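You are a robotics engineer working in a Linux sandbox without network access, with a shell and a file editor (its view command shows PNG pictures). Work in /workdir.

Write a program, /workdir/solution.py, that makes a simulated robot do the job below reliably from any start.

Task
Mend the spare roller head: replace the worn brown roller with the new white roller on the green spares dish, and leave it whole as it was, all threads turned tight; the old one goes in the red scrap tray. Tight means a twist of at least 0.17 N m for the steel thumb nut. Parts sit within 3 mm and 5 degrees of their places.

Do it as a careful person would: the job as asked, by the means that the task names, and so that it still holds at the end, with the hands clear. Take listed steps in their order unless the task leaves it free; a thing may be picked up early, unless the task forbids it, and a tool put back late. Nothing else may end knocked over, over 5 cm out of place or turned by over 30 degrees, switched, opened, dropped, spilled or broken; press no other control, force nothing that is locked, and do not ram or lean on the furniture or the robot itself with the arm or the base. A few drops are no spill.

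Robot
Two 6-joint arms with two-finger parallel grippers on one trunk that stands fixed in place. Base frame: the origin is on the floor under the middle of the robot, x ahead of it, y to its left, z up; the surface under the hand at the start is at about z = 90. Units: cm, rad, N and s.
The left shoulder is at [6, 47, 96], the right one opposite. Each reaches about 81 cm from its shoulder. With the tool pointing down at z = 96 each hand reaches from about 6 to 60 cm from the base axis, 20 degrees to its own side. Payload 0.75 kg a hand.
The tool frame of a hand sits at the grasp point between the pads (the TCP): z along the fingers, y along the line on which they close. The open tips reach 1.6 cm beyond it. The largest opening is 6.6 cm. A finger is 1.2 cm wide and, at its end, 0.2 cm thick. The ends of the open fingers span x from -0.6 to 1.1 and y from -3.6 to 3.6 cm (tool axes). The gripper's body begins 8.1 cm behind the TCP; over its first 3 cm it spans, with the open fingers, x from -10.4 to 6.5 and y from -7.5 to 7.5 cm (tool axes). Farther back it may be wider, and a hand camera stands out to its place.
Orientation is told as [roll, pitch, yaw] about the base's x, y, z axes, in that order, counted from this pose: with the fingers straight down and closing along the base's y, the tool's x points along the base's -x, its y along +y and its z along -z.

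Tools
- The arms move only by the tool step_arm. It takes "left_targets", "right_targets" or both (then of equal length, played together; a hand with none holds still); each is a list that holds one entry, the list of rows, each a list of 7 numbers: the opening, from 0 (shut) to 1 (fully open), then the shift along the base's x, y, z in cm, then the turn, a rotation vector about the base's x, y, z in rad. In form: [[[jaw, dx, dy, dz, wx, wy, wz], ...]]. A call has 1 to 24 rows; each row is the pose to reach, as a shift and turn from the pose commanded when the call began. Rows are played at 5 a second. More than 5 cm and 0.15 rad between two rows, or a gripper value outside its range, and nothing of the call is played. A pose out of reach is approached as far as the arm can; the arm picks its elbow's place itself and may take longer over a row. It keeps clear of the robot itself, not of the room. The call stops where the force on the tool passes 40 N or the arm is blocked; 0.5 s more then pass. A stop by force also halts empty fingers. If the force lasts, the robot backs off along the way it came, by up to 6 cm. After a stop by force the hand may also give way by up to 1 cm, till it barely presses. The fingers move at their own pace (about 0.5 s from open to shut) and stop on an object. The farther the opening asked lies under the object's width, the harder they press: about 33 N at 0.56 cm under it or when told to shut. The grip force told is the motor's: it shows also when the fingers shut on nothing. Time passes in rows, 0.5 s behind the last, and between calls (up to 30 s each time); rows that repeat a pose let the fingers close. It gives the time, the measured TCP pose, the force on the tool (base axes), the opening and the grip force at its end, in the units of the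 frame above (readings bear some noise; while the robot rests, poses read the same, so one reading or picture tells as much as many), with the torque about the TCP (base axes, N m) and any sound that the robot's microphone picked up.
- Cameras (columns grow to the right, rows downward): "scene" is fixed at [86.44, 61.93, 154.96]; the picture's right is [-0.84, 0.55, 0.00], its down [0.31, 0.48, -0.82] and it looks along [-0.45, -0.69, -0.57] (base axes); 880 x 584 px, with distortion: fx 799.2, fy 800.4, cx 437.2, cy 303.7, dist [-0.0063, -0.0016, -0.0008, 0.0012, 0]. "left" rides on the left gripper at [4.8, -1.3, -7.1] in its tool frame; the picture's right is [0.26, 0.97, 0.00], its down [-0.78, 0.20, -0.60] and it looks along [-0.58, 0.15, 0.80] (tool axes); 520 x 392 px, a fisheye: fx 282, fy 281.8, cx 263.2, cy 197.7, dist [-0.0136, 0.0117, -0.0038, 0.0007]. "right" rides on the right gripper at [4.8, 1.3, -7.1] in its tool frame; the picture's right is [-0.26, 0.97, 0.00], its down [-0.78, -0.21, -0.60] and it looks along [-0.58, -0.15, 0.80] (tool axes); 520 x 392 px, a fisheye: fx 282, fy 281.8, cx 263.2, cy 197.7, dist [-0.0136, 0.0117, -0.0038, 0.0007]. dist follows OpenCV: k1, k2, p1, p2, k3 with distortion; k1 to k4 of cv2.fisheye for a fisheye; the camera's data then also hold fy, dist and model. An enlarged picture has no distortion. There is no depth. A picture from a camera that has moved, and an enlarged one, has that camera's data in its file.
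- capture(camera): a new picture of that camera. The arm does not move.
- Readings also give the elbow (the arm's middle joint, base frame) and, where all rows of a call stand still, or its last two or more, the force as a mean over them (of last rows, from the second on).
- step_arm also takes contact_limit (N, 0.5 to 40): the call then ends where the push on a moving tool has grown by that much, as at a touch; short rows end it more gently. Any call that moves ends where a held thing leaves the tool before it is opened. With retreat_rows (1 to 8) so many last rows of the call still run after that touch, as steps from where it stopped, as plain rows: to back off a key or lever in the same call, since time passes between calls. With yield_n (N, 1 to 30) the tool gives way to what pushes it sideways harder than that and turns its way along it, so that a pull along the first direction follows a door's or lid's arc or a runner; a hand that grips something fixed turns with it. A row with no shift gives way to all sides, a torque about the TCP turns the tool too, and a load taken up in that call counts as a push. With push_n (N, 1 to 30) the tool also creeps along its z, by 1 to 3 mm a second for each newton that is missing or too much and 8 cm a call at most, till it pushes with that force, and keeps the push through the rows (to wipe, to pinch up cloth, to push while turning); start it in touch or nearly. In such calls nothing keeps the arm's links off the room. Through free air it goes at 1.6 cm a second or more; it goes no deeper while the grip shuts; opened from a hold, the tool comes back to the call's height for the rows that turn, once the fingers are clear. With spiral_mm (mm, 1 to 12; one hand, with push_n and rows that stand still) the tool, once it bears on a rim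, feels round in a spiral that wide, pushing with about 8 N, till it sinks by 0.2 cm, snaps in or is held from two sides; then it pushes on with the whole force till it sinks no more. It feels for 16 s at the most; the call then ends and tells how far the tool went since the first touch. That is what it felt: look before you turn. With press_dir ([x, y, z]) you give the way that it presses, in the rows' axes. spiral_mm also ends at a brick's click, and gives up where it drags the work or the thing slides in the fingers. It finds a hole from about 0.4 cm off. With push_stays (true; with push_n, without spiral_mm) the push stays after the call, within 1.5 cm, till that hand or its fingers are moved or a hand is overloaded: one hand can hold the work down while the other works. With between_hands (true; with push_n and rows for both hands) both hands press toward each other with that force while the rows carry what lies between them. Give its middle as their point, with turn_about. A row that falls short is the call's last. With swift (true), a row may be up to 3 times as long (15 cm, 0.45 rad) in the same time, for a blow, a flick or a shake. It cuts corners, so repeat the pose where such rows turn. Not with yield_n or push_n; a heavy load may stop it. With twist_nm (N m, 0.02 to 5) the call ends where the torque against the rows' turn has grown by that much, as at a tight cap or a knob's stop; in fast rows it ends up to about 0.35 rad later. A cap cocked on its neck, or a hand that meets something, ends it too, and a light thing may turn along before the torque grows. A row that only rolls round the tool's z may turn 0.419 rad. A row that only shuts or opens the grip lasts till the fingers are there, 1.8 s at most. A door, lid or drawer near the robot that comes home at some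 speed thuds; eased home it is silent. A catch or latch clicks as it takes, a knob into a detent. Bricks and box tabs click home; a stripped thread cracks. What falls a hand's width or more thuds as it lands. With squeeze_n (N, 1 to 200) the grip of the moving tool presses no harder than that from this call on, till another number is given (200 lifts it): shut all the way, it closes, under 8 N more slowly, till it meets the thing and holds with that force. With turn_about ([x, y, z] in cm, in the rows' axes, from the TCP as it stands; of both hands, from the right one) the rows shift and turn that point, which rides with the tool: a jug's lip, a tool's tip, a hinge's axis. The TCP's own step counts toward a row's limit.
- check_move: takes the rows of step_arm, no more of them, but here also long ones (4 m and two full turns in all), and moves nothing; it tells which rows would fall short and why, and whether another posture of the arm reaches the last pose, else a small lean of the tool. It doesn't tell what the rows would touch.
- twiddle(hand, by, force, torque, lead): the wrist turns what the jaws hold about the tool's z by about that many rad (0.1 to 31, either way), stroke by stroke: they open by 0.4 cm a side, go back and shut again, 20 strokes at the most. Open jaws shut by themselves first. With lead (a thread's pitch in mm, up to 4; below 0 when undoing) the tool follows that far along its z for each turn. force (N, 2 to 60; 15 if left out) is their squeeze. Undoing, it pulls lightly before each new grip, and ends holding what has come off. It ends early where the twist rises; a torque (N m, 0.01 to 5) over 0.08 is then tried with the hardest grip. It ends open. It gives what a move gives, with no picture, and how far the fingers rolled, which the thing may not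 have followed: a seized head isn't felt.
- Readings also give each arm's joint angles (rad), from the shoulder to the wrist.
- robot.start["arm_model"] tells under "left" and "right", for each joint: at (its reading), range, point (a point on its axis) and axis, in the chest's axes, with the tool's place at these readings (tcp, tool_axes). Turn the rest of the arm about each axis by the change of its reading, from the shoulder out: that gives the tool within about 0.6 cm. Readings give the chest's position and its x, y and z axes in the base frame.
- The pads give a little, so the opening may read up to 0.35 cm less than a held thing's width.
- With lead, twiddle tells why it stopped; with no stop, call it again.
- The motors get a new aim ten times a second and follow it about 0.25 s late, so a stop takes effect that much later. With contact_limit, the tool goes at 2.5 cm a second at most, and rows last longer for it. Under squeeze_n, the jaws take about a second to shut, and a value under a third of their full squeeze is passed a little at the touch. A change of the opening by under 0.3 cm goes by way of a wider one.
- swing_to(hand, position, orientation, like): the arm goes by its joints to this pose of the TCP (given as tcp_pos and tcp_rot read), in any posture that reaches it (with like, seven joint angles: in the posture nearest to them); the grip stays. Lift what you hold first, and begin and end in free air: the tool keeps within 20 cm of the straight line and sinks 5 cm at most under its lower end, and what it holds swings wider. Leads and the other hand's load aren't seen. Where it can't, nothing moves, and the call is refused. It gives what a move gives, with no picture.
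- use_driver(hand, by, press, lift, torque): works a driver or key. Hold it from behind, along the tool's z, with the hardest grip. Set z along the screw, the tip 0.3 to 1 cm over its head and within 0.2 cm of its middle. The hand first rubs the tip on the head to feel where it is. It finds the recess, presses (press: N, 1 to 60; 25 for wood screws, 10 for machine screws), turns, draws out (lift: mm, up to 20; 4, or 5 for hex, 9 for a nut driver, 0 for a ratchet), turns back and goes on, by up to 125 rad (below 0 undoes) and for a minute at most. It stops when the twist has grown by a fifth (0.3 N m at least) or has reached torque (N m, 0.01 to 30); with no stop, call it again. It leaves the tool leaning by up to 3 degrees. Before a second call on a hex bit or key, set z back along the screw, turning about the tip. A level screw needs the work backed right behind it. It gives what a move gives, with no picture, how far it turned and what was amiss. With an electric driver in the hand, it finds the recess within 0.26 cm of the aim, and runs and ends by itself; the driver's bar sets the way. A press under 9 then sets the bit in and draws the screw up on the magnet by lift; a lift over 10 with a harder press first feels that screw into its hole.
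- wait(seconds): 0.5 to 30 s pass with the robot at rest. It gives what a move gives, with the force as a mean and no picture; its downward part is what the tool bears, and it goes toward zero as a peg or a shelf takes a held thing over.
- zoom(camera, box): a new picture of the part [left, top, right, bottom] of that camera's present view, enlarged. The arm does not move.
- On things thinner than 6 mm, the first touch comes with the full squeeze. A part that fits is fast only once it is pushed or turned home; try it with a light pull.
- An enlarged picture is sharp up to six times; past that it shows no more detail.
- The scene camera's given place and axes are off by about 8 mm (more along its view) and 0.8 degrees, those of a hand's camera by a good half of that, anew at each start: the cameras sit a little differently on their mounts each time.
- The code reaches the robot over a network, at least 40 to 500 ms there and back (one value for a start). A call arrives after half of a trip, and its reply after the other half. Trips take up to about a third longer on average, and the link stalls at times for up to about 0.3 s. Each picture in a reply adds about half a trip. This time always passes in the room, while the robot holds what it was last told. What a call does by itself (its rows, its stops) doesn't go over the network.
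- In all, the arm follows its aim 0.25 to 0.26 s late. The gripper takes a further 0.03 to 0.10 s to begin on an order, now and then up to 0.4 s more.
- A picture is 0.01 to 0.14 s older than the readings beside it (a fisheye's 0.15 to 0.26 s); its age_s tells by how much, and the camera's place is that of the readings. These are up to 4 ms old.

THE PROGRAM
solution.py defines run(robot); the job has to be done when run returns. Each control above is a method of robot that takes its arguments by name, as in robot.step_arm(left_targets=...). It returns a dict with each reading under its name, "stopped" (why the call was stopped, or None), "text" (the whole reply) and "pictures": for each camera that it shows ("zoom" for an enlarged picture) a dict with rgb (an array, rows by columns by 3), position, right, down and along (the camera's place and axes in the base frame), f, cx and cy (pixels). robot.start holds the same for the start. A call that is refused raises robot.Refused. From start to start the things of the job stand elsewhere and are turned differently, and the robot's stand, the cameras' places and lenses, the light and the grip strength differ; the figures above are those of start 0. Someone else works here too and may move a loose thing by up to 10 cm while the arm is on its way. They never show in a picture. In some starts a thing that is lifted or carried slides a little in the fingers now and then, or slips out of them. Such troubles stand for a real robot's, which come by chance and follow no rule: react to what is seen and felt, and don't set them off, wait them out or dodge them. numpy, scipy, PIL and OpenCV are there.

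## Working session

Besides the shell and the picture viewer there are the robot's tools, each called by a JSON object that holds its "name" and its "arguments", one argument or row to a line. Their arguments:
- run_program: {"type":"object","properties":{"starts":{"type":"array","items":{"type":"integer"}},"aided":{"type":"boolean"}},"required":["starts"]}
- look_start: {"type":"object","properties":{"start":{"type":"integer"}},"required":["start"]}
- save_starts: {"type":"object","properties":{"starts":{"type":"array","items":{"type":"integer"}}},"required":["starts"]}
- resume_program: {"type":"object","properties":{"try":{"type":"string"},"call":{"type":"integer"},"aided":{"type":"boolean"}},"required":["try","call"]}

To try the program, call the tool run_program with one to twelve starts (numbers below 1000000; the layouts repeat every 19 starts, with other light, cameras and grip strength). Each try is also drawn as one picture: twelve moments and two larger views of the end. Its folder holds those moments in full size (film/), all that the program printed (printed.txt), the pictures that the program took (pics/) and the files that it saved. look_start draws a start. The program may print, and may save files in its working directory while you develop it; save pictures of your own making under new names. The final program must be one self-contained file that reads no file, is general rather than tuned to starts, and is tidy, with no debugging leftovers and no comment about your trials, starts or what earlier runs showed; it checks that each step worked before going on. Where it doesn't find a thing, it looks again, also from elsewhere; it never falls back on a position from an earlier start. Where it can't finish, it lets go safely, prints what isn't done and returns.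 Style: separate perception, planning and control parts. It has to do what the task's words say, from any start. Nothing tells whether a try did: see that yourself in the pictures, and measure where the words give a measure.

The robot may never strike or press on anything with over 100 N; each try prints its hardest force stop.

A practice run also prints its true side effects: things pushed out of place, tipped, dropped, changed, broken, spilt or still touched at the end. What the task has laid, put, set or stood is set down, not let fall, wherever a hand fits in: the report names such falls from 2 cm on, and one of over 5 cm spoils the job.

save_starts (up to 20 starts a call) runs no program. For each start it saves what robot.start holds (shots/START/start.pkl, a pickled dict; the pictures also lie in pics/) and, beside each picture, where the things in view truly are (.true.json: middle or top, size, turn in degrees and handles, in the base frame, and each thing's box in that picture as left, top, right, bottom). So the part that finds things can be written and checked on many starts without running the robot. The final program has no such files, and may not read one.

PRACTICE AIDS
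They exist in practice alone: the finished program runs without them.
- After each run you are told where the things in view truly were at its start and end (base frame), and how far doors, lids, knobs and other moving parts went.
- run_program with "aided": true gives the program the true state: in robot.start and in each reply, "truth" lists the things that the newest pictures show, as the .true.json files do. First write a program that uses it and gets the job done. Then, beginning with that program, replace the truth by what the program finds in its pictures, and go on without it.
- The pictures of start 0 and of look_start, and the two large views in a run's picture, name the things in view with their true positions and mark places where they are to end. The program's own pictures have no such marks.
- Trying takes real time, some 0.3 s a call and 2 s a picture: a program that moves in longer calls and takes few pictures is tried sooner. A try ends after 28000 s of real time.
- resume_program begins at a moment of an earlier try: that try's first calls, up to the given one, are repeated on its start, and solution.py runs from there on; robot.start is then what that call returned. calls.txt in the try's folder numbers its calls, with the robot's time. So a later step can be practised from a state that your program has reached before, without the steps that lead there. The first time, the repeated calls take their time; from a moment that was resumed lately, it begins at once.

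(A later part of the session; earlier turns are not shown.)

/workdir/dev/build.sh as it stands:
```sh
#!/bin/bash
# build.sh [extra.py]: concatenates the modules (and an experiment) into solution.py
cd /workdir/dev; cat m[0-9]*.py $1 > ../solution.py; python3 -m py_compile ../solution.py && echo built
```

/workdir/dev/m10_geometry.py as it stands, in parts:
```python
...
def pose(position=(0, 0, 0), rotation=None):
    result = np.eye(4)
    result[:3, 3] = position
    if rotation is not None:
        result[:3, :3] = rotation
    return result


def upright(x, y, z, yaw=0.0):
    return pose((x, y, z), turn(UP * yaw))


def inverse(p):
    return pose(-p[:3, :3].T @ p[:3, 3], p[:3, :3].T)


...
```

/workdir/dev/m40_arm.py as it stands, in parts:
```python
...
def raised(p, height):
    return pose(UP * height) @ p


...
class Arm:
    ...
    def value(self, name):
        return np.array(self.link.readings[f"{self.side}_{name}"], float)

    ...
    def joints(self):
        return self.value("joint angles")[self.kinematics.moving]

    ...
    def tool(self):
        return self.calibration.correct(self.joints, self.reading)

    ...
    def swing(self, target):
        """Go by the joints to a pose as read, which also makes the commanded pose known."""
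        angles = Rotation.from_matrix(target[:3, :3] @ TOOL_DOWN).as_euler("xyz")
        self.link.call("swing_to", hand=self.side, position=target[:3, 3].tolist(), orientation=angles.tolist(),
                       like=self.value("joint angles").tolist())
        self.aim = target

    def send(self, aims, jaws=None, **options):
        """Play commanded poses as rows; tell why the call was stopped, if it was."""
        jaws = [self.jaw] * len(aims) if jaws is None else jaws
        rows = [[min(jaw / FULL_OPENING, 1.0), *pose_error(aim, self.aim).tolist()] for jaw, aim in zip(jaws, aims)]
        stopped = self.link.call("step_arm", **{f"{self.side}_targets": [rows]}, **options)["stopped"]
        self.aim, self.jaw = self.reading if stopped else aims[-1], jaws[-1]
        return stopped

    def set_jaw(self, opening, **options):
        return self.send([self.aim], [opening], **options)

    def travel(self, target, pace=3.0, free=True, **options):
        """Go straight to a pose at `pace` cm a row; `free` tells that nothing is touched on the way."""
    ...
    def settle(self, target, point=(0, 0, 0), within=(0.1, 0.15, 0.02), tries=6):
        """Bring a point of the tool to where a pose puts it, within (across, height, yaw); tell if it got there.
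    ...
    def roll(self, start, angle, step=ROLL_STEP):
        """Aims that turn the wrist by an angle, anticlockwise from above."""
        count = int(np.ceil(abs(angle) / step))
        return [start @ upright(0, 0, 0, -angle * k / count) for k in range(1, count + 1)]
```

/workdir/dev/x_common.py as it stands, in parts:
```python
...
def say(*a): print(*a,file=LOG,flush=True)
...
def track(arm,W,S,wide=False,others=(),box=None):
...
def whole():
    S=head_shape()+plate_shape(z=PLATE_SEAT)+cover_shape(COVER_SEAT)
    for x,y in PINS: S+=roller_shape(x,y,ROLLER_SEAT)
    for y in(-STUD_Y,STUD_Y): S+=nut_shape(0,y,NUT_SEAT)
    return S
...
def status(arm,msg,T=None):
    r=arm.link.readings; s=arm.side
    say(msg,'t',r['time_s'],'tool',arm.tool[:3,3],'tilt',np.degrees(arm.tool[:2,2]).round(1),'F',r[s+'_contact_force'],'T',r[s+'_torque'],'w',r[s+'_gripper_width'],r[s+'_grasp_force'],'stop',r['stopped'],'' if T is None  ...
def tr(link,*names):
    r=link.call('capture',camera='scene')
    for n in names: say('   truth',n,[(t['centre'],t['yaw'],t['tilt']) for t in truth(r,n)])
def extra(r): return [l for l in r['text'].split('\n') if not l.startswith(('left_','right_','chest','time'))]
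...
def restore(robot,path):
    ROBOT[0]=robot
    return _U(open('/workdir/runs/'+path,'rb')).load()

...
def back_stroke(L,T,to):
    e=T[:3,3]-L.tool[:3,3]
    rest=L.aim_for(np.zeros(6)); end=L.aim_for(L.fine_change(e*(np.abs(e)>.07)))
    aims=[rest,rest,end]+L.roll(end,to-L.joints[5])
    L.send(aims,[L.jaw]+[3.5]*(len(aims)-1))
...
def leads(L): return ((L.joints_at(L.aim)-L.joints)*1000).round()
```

```bash
cd /workdir; grep -v '^held' runs/016*/log.txt | cut -c1-200
```

```text
[-0.    5.13  8.39 -1.26  0.41]
track sup 0.50 innov [-0.09   0.063  0.007] [-0.184 -0.124  0.001] after [-0.01   0.008  0.001] sd [0.019 0.016 0.022 0.003 0.003 0.002]
hover [-0.03  5.19  8.62 -0.16 -0.64]
in [-0.02  5.2   7.97  0.43 -1.24] [  1.  -8. -11.   2.   1.  -2.] [-0.06  -2.407 -1.233 -0.008  0.2    0.02 ]
CHECKPOINT on call 33
   stroke [-0.04  5.21  7.96  0.06 -1.05] [  1.  -8. -12.   2.   3.  -9.] [-0.386 -0.271  0.028 -0.323  0.081  0.069]
   stroke [ 0.02  5.21  7.95 -0.18 -0.55] [  2.  -8. -12.   1.   7.  -8.] [-0.216 -0.646 -0.135 -0.113  0.217  0.07 ]
   truth steel thumb nut [([43.0, 15.2, 98.8], -105.0, 0), ([43.0, 4.8, 98.2], -90.0, 0)]
   stroke [ 0.    5.23  7.94 -0.02 -0.27] [  2. -10.  -9.   0.   5. -14.] [ 0.388  0.732  0.228  0.221 -0.217  0.06 ]
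   stroke [-0.02  5.23  7.93  0.1  -0.03] [  0.  -7. -14.   1.   9. -17.] [ 0.054 -0.38  -0.583  0.033 -0.303  0.07 ]
   truth steel thumb nut [([43.0, 15.2, 98.8], 175.0, 0), ([43.0, 4.8, 98.2], -90.0, 0)]
   stroke [ 0.    5.25  7.93  0.53 -0.2 ] [ -0.  -9. -11.   2.   5. -12.] [ 0.016 -0.375 -0.686 -0.041 -0.464  0.05 ]
   stroke [ 0.02  5.23  7.92  0.78 -0.42] [ -0.  -8. -13.   1.   6.  -9.] [-0.367 -1.834 -1.665 -0.233 -0.572  0.059]
   truth steel thumb nut [([43.0, 15.2, 98.8], 95.0, 0), ([43.0, 4.8, 98.2], -90.0, 0)]
   stroke [ 0.    5.21  7.91  0.9  -0.75] [ -0.  -8. -14.   0.   5.  -8.] [-0.103 -0.132  0.291 -0.1    0.218  0.069]
   stroke [-0.01  5.2   7.9   0.81 -1.09] [  1.  -9. -13.   0.   3. -12.] [ 0.125  0.282  0.52  -0.031  0.329  0.101]
   truth steel thumb nut [([43.0, 15.2, 98.8], 15.0, 0), ([43.0, 4.8, 98.2], -90.0, 0)]
back t 93.0 tool [43.058 15.215 99.479] tilt [-0.1  0.6] F [2.2, -2.0, 0.3] T [0.05, -0.01, -0.04] w 3.48 0.2 stop None [-0.058 -0.015 -0.079 -0.005  0.015 -2.765]
fwd t 97.6 tool [43.032 15.165 99.3  ] tilt [-0.4  0.8] F [-1.8, 1.3, 0.8] T [0.1, -0.03, 0.07] w 2.36 8.6 stop None [-0.032  0.035  0.1    0.005 -0.021  2.816]
[ 1. -9. -9. -2. -1. -7.] [ 0.023 -0.422  0.261 -0.056  0.485  0.07 ]
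   truth steel thumb nut [([43.0, 15.2, 98.7], 55.0, 0), ([43.0, 4.8, 98.2], -90.0, 0)]
back t 101.7 tool [43.037 15.126 99.349] tilt [-0.3  0.6] F [4.5, -2.8, 0.4] T [0.03, 0.04, -0.04] w 3.45 0.1 stop None [-0.037  0.074  0.051 -0.009  0.013 -2.765]
fwd t 106.3 tool [42.982 15.173 99.211] tilt [-0.5  0.9] F [-4.0, 3.6, 0.5] T [0.09, -0.02, 0.06] w 2.43 9.2 stop None [ 0.018  0.027  0.189  0.009 -0.025  2.808]
[  1.  -7. -11.  -0.  -3. -12.] [-0.114 -0.371  1.014 -0.104  1.119  0.061]
   truth steel thumb nut [([43.0, 15.2, 98.6], 99.0, 0), ([43.0, 4.8, 98.2], -90.0, 0)]
back t 110.5 tool [43.008 15.156 99.539] tilt [-0.2  0.5] F [4.4, -4.3, 2.4] T [0.04, 0.07, -0.05] w 3.53 0.0 stop None [-0.008  0.044 -0.139 -0.007  0.011 -2.763]
fwd t 115.2 tool [43.003 15.194 99.401] tilt [-0.4  0.9] F [-1.3, 1.8, 0.2] T [0.14, 0.0, 0.08] w 2.39 7.6 stop None [-0.003  0.006 -0.001  0.007 -0.024  2.813]
[ 1. -8. -8.  1. -4. -9.] [-0.33  -0.08   0.476 -0.208  0.522  0.081]
   truth steel thumb nut [([43.0, 15.2, 98.5], 143.0, 0), ([43.0, 4.8, 98.2], -90.0, 0)]
back t 119.3 tool [42.998 15.145 99.4  ] tilt [-0.5  0.6] F [0.8, -1.3, -0.1] T [0.01, -0.04, -0.05] w 3.47 0.2 stop None [ 0.002  0.055  0.    -0.014  0.013 -2.765]
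fwd t 123.8 tool [43.033 15.173 99.251] tilt [-0.5  0.9] F [-1.0, 0.6, 1.2] T [0.09, 0.02, 0.09] w 2.43 9.4 stop None [-0.033  0.027  0.149  0.009 -0.025  2.807]
[  1.  -8.  -9.   2.  -0. -13.] [ 0.008 -0.549 -0.046 -0.012  0.305  0.091]
   truth steel thumb nut [([43.0, 15.2, 98.4], -177.0, 0), ([43.0, 4.8, 98.2], -90.0, 0)]
back t 128.1 tool [42.968 15.225 99.501] tilt [-0.6  0.7] F [1.4, -0.2, 0.1] T [0.02, 0.02, -0.05] w 3.53 0.0 stop None [ 0.032 -0.025 -0.101 -0.017  0.014 -2.771]
fwd t 132.7 tool [42.963 15.174 99.4  ] tilt [-0.6  0.8] F [1.3, 0.0, 6.3] T [0.1, 0.1, 0.07] w 2.43 9.1 stop None [ 0.037  0.026 -0.     0.011 -0.023  2.806]
[  0.  -6. -10.   0.   2. -14.] [-0.485 -2.899 -1.944 -0.169 -0.049  0.071]
   truth steel thumb nut [([43.0, 15.2, 98.3], -133.0, 0), ([43.0, 4.8, 98.2], -90.0, 0)]
back t 137.0 tool [43.028 15.124 99.449] tilt [-0.5  0.5] F [4.2, -3.6, 1.0] T [0.07, -0.01, -0.02] w 3.54 0.0 stop None [-0.028  0.076 -0.049 -0.013  0.01  -2.765]
fwd t 142.0 tool [43.46  15.03  99.345] tilt [ 0.2 -0. ] F [6.2, -3.5, 2.9] T [-0.01, 0.05, 0.21] w 2.28 9.4 stop None [-0.46   0.17   0.055 -0.005  0.001  2.806]
[  6.  -7.  -8.  -0.  17. -10.] [-0.89  -1.162 -2.285 -0.219 -1.373  0.211]
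   truth steel thumb nut [([42.9, 15.3, 98.2], -43.0, 0), ([43.0, 4.9, 98.2], -89.0, 0)]
CHECKPOINT down call 63
[0.5, 0, 0] [43.48  15.    99.337] [  5.   1. -23.   0.  10.  -7.] [-0.474 -0.209  1.083 -0.147  1.029  0.019] [-3.52  3.56  0.07]
[-0.5, 0, 0] [43.44  15.031 99.351] [  5. -16.   5.   1.  26.  -8.] [ 0.013 -2.292 -5.921 -0.069 -3.803  0.149] [ 13.73 -11.63   6.89]
[0, 0.5, 0] [43.45  15.021 99.344] [ -5.  -5. -12.   1.  22. -13.] [ 0.27  -0.076 -0.639  0.064 -0.656  0.196] [ 1.18 -1.56 -0.03]
[0, -0.5, 0] [43.45  15.01  99.344] [ 15.  -5. -12.   0.  21.   5.] [-1.039 -0.258 -0.267 -0.373 -0.235 -0.111] [ 2.02  0.59 -0.21]
[0, 0, 1] [43.34  15.092 99.339] [  4. -18. -24.   2.  24.  -8.] [-0.532  4.014  2.378 -0.282 -0.204  0.179] [ 0.55 -0.47 -8.23]
[0, 0, -1] [43.38  15.082 99.314] [ 4.  0. 11.  3. -6. -5.] [-0.703 -6.335 -4.454 -0.281 -0.444  0.001] [ 3.52 -1.79 12.45]
```

```bash
cd /workdir/dev
cat > x7.py <<'E'
def run(robot):
    link,L,R,W,T,g=restore(robot,'016_start6/ck_down.pkl'); link.readings=robot.start
    W=W@upright(-.1,.1,0); T=pose((-.1,.1,0))@T
    back_stroke(L,T,0); status(L,'back',T); back_stroke(L,T,0); status(L,'back',T)
    L.set_jaw(0,squeeze_n=200)
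    for k in range(8):
        L.send(L.roll(L.aim,.015)*2); say('undo',L.joints[5],leads(L),L.value('torque')[2])
    L.send(L.roll(L.aim,2)); L.set_jaw(0,squeeze_n=12); say(L.joints[5],leads(L))
    old=L.aim
    s=L.send(L.roll(L.aim,-4),twist_nm=.1); status(L,'twist',T); say(L.joints[5],extra(link.readings)); tr(link,'steel thumb nut','spare roller head')
    L.set_jaw(3.5); status(L,'open',T); say(leads(L))
    L.send([raised(L.aim,2.)]); status(L,'up2',T); say(leads(L))
    L.send([raised(L.aim,-1.)]); status(L,'down1',T); say(leads(L))
    L.send(L.roll(L.aim,1.5)); status(L,'roll',T); say(leads(L))
    L.send(L.roll(L.aim,-3)); status(L,'roll',T); say(leads(L))
    L.send([raised(L.aim,2.)]); L.swing(raised(T,3)); say('swing',leads(L))
    L.send([raised(L.aim,-1.5)]); status(L,'down1',T); say(leads(L))
    L.send(L.roll(L.aim,1.5)); status(L,'roll',T); say(leads(L))
    L.send(L.roll(L.aim,-1.5)); status(L,'roll',T); say(leads(L))
    track(L,W,whole(),box=[133,10,393,270]); L.travel(T,pace=.7); L.settle(T); status(L,'settled',T)
    L.set_jaw(0,squeeze_n=200)
    for k in range(30):
        L.send(L.roll(L.aim,-.04)*2); say('tighten',L.joints[5],leads(L),L.value('torque')[2],L.tool[:2,3],[l for l in extra(link.readings) if 'joints allow' not in l])
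        if k%5==4: tr(link,'steel thumb nut')
        if L.value('torque')[2]>.8: break
    tr(link,'steel thumb nut')
E
./build.sh "x_common.py x7.py"
```

```text
built
```

{"name": "resume_program", "arguments": {
  "try": "016_start6",
  "call": 63,
  "aided": true
}}

```text
start 6: the program ran to its end; ended at 205 s after 66 calls; force stops 0; side effects: ph nut1 is still touched; picture: runs/017_start6/film.png
truly, at the start (base frame, cm): white roller middle [53.4, 11.9, 91.1], turned 167.0 degrees; white roller middle [44.1, 8.2, 94.7], turned -90.0 degrees; white roller middle [44.1, 11.8, 94.7], turned -90.0 degrees; black rotor plate middle [43.0, 10.0, 96.8], turned -90.0 degrees; clear head cover middle [43.0, 10.0, 97.0], turned -90.0 degrees; steel thumb nut middle [43.0, 15.2, 98.2], turned -90.0 degrees; steel thumb nut middle [43.0, 4.8, 98.2], turned -90.0 degrees; worn brown roller middle [40.9, 10.0, 94.7], turned -90.0 degrees; red scrap tray top [49.3, -10.1, 90.4], turned -101.0 degrees; green spares dish middle [39.6, -6.2, 90.4], turned -84.0 degrees; spare roller head middle [43.0, 10.0, 94.2], turned -90.0 degrees; red scrap tray middle [49.3, -10.1, 91.2], turned -101.0 degrees; pump plug middle [55.7, -37.7, 107.0], turned -90.0 degrees
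truly, at the end (base frame, cm): white roller middle [53.4, 11.9, 91.1], turned 167.0 degrees; white roller middle [44.0, 8.3, 94.7], turned -89.0 degrees; white roller middle [44.0, 11.9, 94.7], turned -89.0 degrees; black rotor plate middle [43.0, 10.1, 96.8], turned -89.0 degrees; clear head cover middle [42.9, 10.1, 97.0], turned -89.0 degrees; steel thumb nut middle [42.9, 15.3, 98.2], turned -61.0 degrees; steel thumb nut middle [43.0, 4.9, 98.2], turned -89.0 degrees; worn brown roller middle [40.9, 10.0, 94.7], turned -89.0 degrees; red scrap tray top [49.3, -10.1, 90.4], turned -101.0 degrees; spare roller head middle [43.0, 10.1, 94.2], turned -89.0 degrees; green spares dish middle [39.6, -6.2, 90.4], turned -84.0 degrees; pump plug middle [55.7, -37.7, 107.0], turned -90.0 degrees; red scrap tray middle [49.3, -10.1, 91.2], turned -101.0 degrees; laptop memory module middle [68.6, 4.3, 90.5], turned 72.0 degrees; memory module middle [70.1, 6.0, 90.2], turned -99.0 degrees; memory module middle [73.3, 8.7, 90.1], turned -99.0 degrees
```

```bash
cd /workdir; grep -v '^held' runs/017*/log.txt | cut -c1-330
```

```text
back t 144.7 tool [42.875 15.35  99.3  ] tilt [-1.9  1.1] F [0.1, 0.0, -1.1] T [0.06, -0.04, -0.06] w 3.46 0.1 stop None [ 0.025 -0.05   0.1   -0.019 -0.034  0.028]
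back t 146.1 tool [42.896 15.402 99.321] tilt [-1.8  1.2] F [1.8, -0.5, -1.2] T [-0.03, -0.02, -0.07] w 3.46 0.1 stop None [ 0.004 -0.102  0.079 -0.021 -0.032  0.018]
undo 0.002 [  0. -28. -11.   1.  -1.  12.] -0.24
undo 0.021 [ -0. -28. -11.   2.  -2.   8.] -0.23
undo 0.03 [ -0. -29. -11.   2.  -2.  14.] -0.18
undo 0.045 [ -0. -28. -11.   1.  -1.  14.] -0.2
undo 0.066 [ -1. -29. -11.   2.  -2.   8.] -0.15
undo 0.072 [ -1. -28. -12.   2.  -0.  17.] -0.17
undo 0.091 [ -0. -27. -13.   1.   0.  13.] -0.18
undo 0.112 [ -1. -28. -11.   2.  -1.   6.] -0.15
2.115 [ -2. -27. -13.  -3.  13.   3.]
twist t 160.8 tool [42.618 15.486 99.394] tilt [-2.3  1.6] F [-3.9, 3.1, 0.6] T [0.01, -0.03, -0.19] w 2.35 10.4 stop stopped in row 6 (left hand): the torque grew by the amount asked; the commanded pose is now the measured one [ 0.282 -0.186  0.006 -0.029 -0.039 -0.106]
0.12 ["left joints allow a turn about the tool's z of: [3.142, -2.793]", 'stopped in row 6 (left hand): the torque grew by the amount asked; the commanded pose is now the measured one']
   truth steel thumb nut [([42.9, 15.3, 98.2], -39.0, 0), ([43.0, 4.9, 98.2], -89.0, 0)]
   truth spare roller head [([42.9, 10.1, 94.2], -89.0, 0)]
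open t 161.9 tool [42.757 15.416 99.402] tilt [-2.   1.3] F [-1.2, 1.8, 0.3] T [-0.01, 0.05, -0.04] w 3.53 0.0 stop None [ 0.143 -0.116 -0.002 -0.025 -0.033 -0.115]
[ 1. -0.  1.  1.  6. -8.]
up2 t 162.7 tool [ 42.691  15.445 101.203] tilt [-2.   1.4] F [-3.3, 3.2, -2.6] T [-0.03, -0.04, -0.03] w 3.53 0.1 stop None [ 0.209 -0.145 -1.803 -0.026 -0.034 -0.115]
[  0.   2. -10.   1.  14.  -9.]
down1 t 163.4 tool [ 42.919  15.254 100.76 ] tilt [-1.4  0.8] F [1.8, -2.2, 1.9] T [-0.03, 0.05, -0.06] w 3.53 0.1 stop None [-0.019  0.046 -1.36  -0.016 -0.024 -0.115]
[ 0.  1. 11.  0.  8. -9.]
roll t 164.8 tool [ 42.836  15.637 100.489] tilt [-1.9  3.8] F [-5.1, 4.8, -1.8] T [-0.04, -0.03, -0.02] w 3.53 0.1 stop None [ 0.064 -0.337 -1.089 -0.079  0.028 -1.608]
[-10. -25.  43.  36. -42. -11.]
roll t 167.0 tool [ 42.415  15.228 100.512] tilt [-4.4  1. ] F [-5.4, 4.4, -2.3] T [0.01, -0.06, 0.04] w 3.53 0.0 stop None [ 0.485  0.072 -1.112  0.038 -0.077  1.376]
[  8. -21.  37. -33. -40. -11.]
swing [  4. -33.  -4.   2.   0.   3.]
down1 t 170.3 tool [43.185 15.529 99.227] tilt [-1.8  2.5] F [7.2, -5.5, 1.1] T [-0.01, 0.05, -0.06] w 3.53 0.0 stop None [-0.285 -0.229  0.173 -0.044 -0.032  0.018]
[  4. -33.  -2.   2.  -3.   3.]
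roll t 171.7 tool [43.075 15.528 99.269] tilt [-2.   2.2] F [3.8, -2.8, 0.7] T [0.02, 0.04, -0.08] w 3.53 0.0 stop None [-0.175 -0.228  0.131 -0.057  0.001 -1.475]
[  3. -32.  -2.  -2.  -5.   9.]
roll t 173.1 tool [43.157 15.511 99.197] tilt [-1.7  2.4] F [5.6, -3.3, 0.5] T [0.02, 0.03, 0.02] w 3.53 0.1 stop None [-0.257 -0.211  0.203 -0.042 -0.03   0.004]
[  3. -30.  -8.   2.   3. -12.]
track sup 0.47 innov [ 0.025 -0.048 -0.019] [ 0.449 -0.207 -0.406] after [ 0.002 -0.01  -0.009] sd [0.007 0.005 0.012 0.001 0.001 0.001]
settled t 174.4 tool [42.869 15.315 99.374] tilt [0.1 0.1] F [6.0, -5.5, 1.4] T [0.05, 0.04, -0.01] w 3.53 0.1 stop None [ 0.031 -0.015  0.026 -0.001  0.001  0.007]
tighten -0.005 [  0. -29.  -7.   1.   2. -17.] 0.22 [42.859 15.295] []
tighten -0.049 [  0. -29.  -7.   2.   3. -14.] 0.22 [42.857 15.302] []
tighten -0.093 [ -0. -28.  -9.   3.   3. -11.] 0.15 [42.847 15.331] []
tighten -0.134 [  0. -27. -11.   3.   2.  -8.] 0.17 [42.808 15.38 ] []
tighten -0.173 [  2. -26. -12.   0.   2. -10.] 0.18 [42.786 15.409] []
   truth steel thumb nut [([42.9, 15.3, 98.2], -41.0, 0), ([43.0, 4.9, 98.2], -89.0, 0)]
tighten -0.211 [  2. -28. -10.   2.  -2. -12.] 0.2 [42.796 15.45 ] []
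tighten -0.253 [  3. -29.  -8.  -0.  -4. -10.] 0.26 [42.794 15.459] []
tighten -0.291 [  3. -27. -11.   1.   0. -12.] 0.29 [42.813 15.458] []
tighten -0.332 [  3. -27. -11.   1.  -2. -12.] 0.29 [42.783 15.496] []
tighten -0.368 [  3. -28. -10.   1.  -2. -15.] 0.3 [42.804 15.485] []
   truth steel thumb nut [([42.9, 15.3, 98.2], -44.0, 0), ([43.0, 4.9, 98.2], -89.0, 0)]
tighten -0.41 [  3. -28.  -9.  -1.  -4. -12.] 0.31 [42.781 15.484] []
tighten -0.445 [  4. -27. -10.  -1.  -3. -17.] 0.34 [42.79  15.503] []
tighten -0.487 [  4. -28.  -8.  -0.  -6. -16.] 0.34 [42.789 15.531] []
tighten -0.534 [  5. -27. -11.   1.  -5.  -7.] 0.21 [42.798 15.59 ] []
tighten -0.571 [  5. -27. -10.   1.  -6. -12.] 0.35 [42.818 15.618] []
   truth steel thumb nut [([42.9, 15.3, 98.2], -48.0, 0), ([43.0, 4.9, 98.2], -89.0, 0)]
tighten -0.606 [  6. -27. -11.   0.  -5. -18.] 0.41 [42.817 15.628] []
tighten -0.648 [  6. -26. -12.   1.  -4. -15.] 0.44 [42.836 15.636] []
tighten -0.681 [  6. -24. -15.   1.  -1. -22.] 0.49 [42.834 15.656] []
tighten -0.721 [  7. -23. -17.   1.   2. -22.] 0.48 [42.843 15.666] []
tighten -0.773 [  8. -25. -14.   1.  -2.  -8.] 0.24 [42.882 15.724] []
   truth steel thumb nut [([42.9, 15.3, 98.2], -55.0, 0), ([43.0, 4.9, 98.2], -89.0, 0)]
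tighten -0.81 [  9. -23. -17.   1.   1. -13.] 0.19 [42.91  15.764] []
tighten -0.85 [ 10. -25. -14.   1.  -2. -12.] 0.34 [42.949 15.792] []
tighten -0.892 [ 10. -24. -15.   4.  -2. -12.] 0.34 [42.967 15.842] []
tighten -0.932 [ 11. -24. -15.   3.  -1.  -9.] 0.3 [43.006 15.881] []
tighten -0.965 [ 11. -24. -15.   5.  -2. -17.] 0.41 [43.015 15.919] []
   truth steel thumb nut [([42.9, 15.3, 98.2], -56.0, 0), ([43.0, 4.9, 98.2], -89.0, 0)]
tighten -0.998 [ 11. -24. -16.   6.  -0. -24.] 0.55 [43.044 15.921] []
tighten -1.037 [ 12. -24. -16.   5.  -1. -25.] 0.57 [43.053 15.95 ] []
tighten -1.079 [ 13. -24. -15.   5.  -1. -22.] 0.67 [43.072 15.959] []
tighten -1.127 [ 13. -24. -16.   6.   1. -16.] 0.32 [43.108 15.969] []
tighten -1.176 [ 14. -25. -14.   8.   0.  -7.] 0.17 [43.167 15.988] []
   truth steel thumb nut [([42.9, 15.3, 98.2], -61.0, 0), ([43.0, 4.9, 98.2], -89.0, 0)]
   truth steel thumb nut [([42.9, 15.3, 98.2], -61.0, 0), ([43.0, 4.9, 98.2], -89.0, 0)]
```

```bash
cd /workdir/dev
cat > x7.py <<'E'
def about(L,point,angle,step):
    n=int(np.ceil(abs(angle)/step)); P=pose(point)
    return [L.aim@P@upright(0,0,0,-angle*k/n)@inverse(P) for k in range(1,n+1)]
def twist(L,point,angle,step,nm):
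    j=L.joints[5]; a=L.aim; P=pose(point)
    s=L.send(about(L,point,angle,step),twist_nm=nm)
    if s: L.aim=a@P@upright(0,0,0,j-L.joints[5])@inverse(P)
    say('twist',nm,'step',step,'rolled %.3f'%(L.joints[5]-j),'STOP' if s else 'no',L.value('torque')[2],L.tool[:3,3],L.opening,L.value('grasp_force'),leads(L)); tr(L.link,'steel thumb nut')
def run(robot):
    link,L,R,W,T,g=restore(robot,'016_start6/ck_down.pkl'); link.readings=robot.start
    W=W@upright(-.1,.1,0); T=pose((-.1,.1,0))@T
    back_stroke(L,T,0)
    for x,step in ((0,.1),(.35,.1),(.35,.03)):
        L.set_jaw(3.5); L.swing(raised(T,2.5)); T2=T@pose((-x,0,0)); L.travel(T2,pace=.7); L.settle(T2); status(L,'settled',T2)
        L.set_jaw(0,squeeze_n=200)
        twist(L,(x,0,0),.5,.15,2)
        for nm in (.15,.2,.25,.32,.4):
            twist(L,(x,0,0),-.7 if nm<.16 else -.4,step,nm)
E
./build.sh "x_common.py x7.py"
```

```text
built
```

{"name": "resume_program", "arguments": {
  "try": "016_start6",
  "call": 63,
  "aided": true
}}

```text
start 6: the program ran to its end; ended at 193 s after 54 calls; force stops 0; side effects: ph nut1 is still touched; picture: runs/018_start6/film.png
truly, at the start (base frame, cm): white roller middle [53.4, 11.9, 91.1], turned 167.0 degrees; white roller middle [44.1, 8.2, 94.7], turned -90.0 degrees; white roller middle [44.1, 11.8, 94.7], turned -90.0 degrees; black rotor plate middle [43.0, 10.0, 96.8], turned -90.0 degrees; clear head cover middle [43.0, 10.0, 97.0], turned -90.0 degrees; steel thumb nut middle [43.0, 15.2, 98.2], turned -90.0 degrees; steel thumb nut middle [43.0, 4.8, 98.2], turned -90.0 degrees; worn brown roller middle [40.9, 10.0, 94.7], turned -90.0 degrees; red scrap tray top [49.3, -10.1, 90.4], turned -101.0 degrees; green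 spares dish middle [39.6, -6.2, 90.4], turned -84.0 degrees; spare roller head middle [43.0, 10.0, 94.2], turned -90.0 degrees; red scrap tray middle [49.3, -10.1, 91.2], turned -101.0 degrees; pump plug middle [55.7, -37.7, 107.0], turned -90.0 degrees
truly, at the end (base frame, cm): white roller middle [53.4, 11.9, 91.1], turned 167.0 degrees; white roller middle [44.0, 8.3, 94.7], turned -89.0 degrees; white roller middle [44.0, 11.9, 94.7], turned -89.0 degrees; black rotor plate middle [43.0, 10.1, 96.8], turned -89.0 degrees; clear head cover middle [42.9, 10.1, 97.0], turned -89.0 degrees; steel thumb nut middle [42.9, 15.3, 98.2], turned -51.0 degrees; steel thumb nut middle [43.0, 4.9, 98.2], turned -89.0 degrees; worn brown roller middle [40.9, 10.1, 94.7], turned -89.0 degrees; red scrap tray top [49.3, -10.1, 90.4], turned -101.0 degrees; spare roller head middle [42.9, 10.1, 94.2], turned -89.0 degrees; green spares dish middle [39.6, -6.2, 90.4], turned -84.0 degrees; red scrap tray middle [49.3, -10.1, 91.2], turned -101.0 degrees; pump plug middle [55.7, -37.7, 107.0], turned -90.0 degrees; laptop memory module middle [68.6, 4.3, 90.5], turned 72.0 degrees; memory module middle [70.1, 6.0, 90.2], turned -99.0 degrees; memory module middle [73.3, 8.7, 90.1], turned -99.0 degrees
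```

```bash
cd /workdir; cat runs/018*/log.txt | sed 's/, (\[4[0-9.]*, [45]\..*//; s/truth steel thumb nut//' | cut -c1-200
```

```text
settled t 148.7 tool [42.895 15.341 99.384] tilt [-0.3 -0.2] F [0.0, -0.1, -0.5] T [0.03, -0.01, -0.05] w 3.46 0.0 stop None [ 0.005 -0.041  0.016  0.003 -0.006  0.004]
twist 2 step 0.15 rolled 0.489 no -0.14 [42.815 15.316 99.405] 2.33 32.3 [ -0. -20. -11.   0.  -3.  13.]
    [([42.9, 15.3, 98.2], -25.0, 0)
twist 0.15 step 0.1 rolled -0.234 STOP -0.23 [42.826 15.329 99.405] 2.33 32.8 [ -0. -20. -11.   1.  -3.  11.]
    [([42.9, 15.3, 98.2], -39.0, 0)
twist 0.2 step 0.1 rolled -0.096 STOP -0.31 [42.837 15.336 99.406] 2.33 33.4 [  0. -20. -12.   1.  -2.  13.]
    [([42.9, 15.3, 98.2], -46.0, 0)
twist 0.25 step 0.1 rolled -0.070 STOP -0.26 [42.837 15.344 99.406] 2.33 33.2 [  0. -20. -12.   1.  -3.  11.]
    [([42.9, 15.3, 98.2], -49.0, 0)
twist 0.32 step 0.1 rolled -0.082 STOP -0.23 [42.767 15.411 99.407] 2.33 32.8 [  1. -19. -12.  -0.  -7.  13.]
    [([42.9, 15.3, 98.2], -50.0, 0)
twist 0.4 step 0.1 rolled -0.211 STOP -0.44 [42.695 15.576 99.408] 2.33 32.5 [  2. -21.  -9.   2. -18.  13.]
    [([42.9, 15.3, 98.2], -52.0, 0)
settled t 162.1 tool [43.203 15.12  99.384] tilt [-0.1 -0.1] F [1.6, -1.4, -0.8] T [0.01, -0.06, -0.03] w 3.52 0.0 stop None [-0.038 -0.048  0.016  0.002 -0.002  0.006]
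twist 2 step 0.15 rolled 0.487 no -0.15 [43.203 15.183 99.394] 2.33 32.5 [ -2. -32.  -8.   4.  -3.  13.]
    [([42.9, 15.3, 98.2], -31.0, 0)
twist 0.15 step 0.1 rolled -0.180 STOP -0.25 [43.214 15.129 99.393] 2.32 33.3 [ -1. -31. -10.   3.  -1.  15.]
    [([42.9, 15.3, 98.2], -39.0, 0)
twist 0.2 step 0.1 rolled -0.101 STOP -0.36 [43.204 15.106 99.403] 2.32 33.0 [ -1. -29. -13.   2.   3.  15.]
    [([42.9, 15.3, 98.2], -44.0, 0)
twist 0.25 step 0.1 rolled -0.075 STOP -0.33 [43.203 15.074 99.402] 2.33 32.7 [ -1. -29. -13.   2.   3.  17.]
    [([42.9, 15.3, 98.2], -49.0, 0)
twist 0.32 step 0.1 rolled -0.089 STOP -0.23 [43.194 15.041 99.393] 2.32 32.8 [ -1. -28. -14.   3.   6.  15.]
    [([42.9, 15.3, 98.2], -51.0, 0)
twist 0.4 step 0.1 rolled -0.372 no 0.16 [43.08  14.971 99.394] 2.38 33.2 [ -0. -29. -12.   3.   2.  -7.]
    [([42.9, 15.3, 98.2], -51.0, 0)
settled t 177.7 tool [43.224 15.07  99.296] tilt [0.3 0.2] F [4.4, -5.5, 0.7] T [0.07, 0.0, -0.05] w 3.54 0.0 stop None [-0.059  0.002  0.104 -0.004  0.005  0.003]
twist 2 step 0.15 rolled 0.489 no -0.16 [43.324 15.215 99.376] 2.36 32.9 [ -0. -28. -13.   4.   4.  12.]
    [([42.9, 15.3, 98.2], -30.0, 0)
twist 0.15 step 0.03 rolled -0.159 STOP -0.2 [43.286 15.16  99.375] 2.35 32.9 [  1. -27. -14.   2.   5.  11.]
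    [([42.9, 15.3, 98.2], -38.0, 0)
twist 0.2 step 0.03 rolled -0.073 STOP -0.08 [43.285 15.098 99.384] 2.35 33.1 [  1. -28. -14.   1.   6.  11.]
    [([42.9, 15.3, 98.2], -41.0, 0)
twist 0.25 step 0.03 rolled -0.073 STOP -0.14 [43.285 15.065 99.383] 2.35 33.2 [  1. -27. -15.  -1.   7.  14.]
    [([42.9, 15.3, 98.2], -44.0, 0)
twist 0.32 step 0.03 rolled -0.086 STOP -0.15 [43.294 15.011 99.393] 2.36 32.9 [  2. -26. -16.  -2.  11.  15.]
    [([42.9, 15.3, 98.2], -47.0, 0)
twist 0.4 step 0.03 rolled -0.377 no 0.23 [43.152 14.982 99.364] 2.37 33.0 [  3. -28. -14.  -4.   5.  -6.]
    [([42.9, 15.3, 98.2], -51.0, 0)
```

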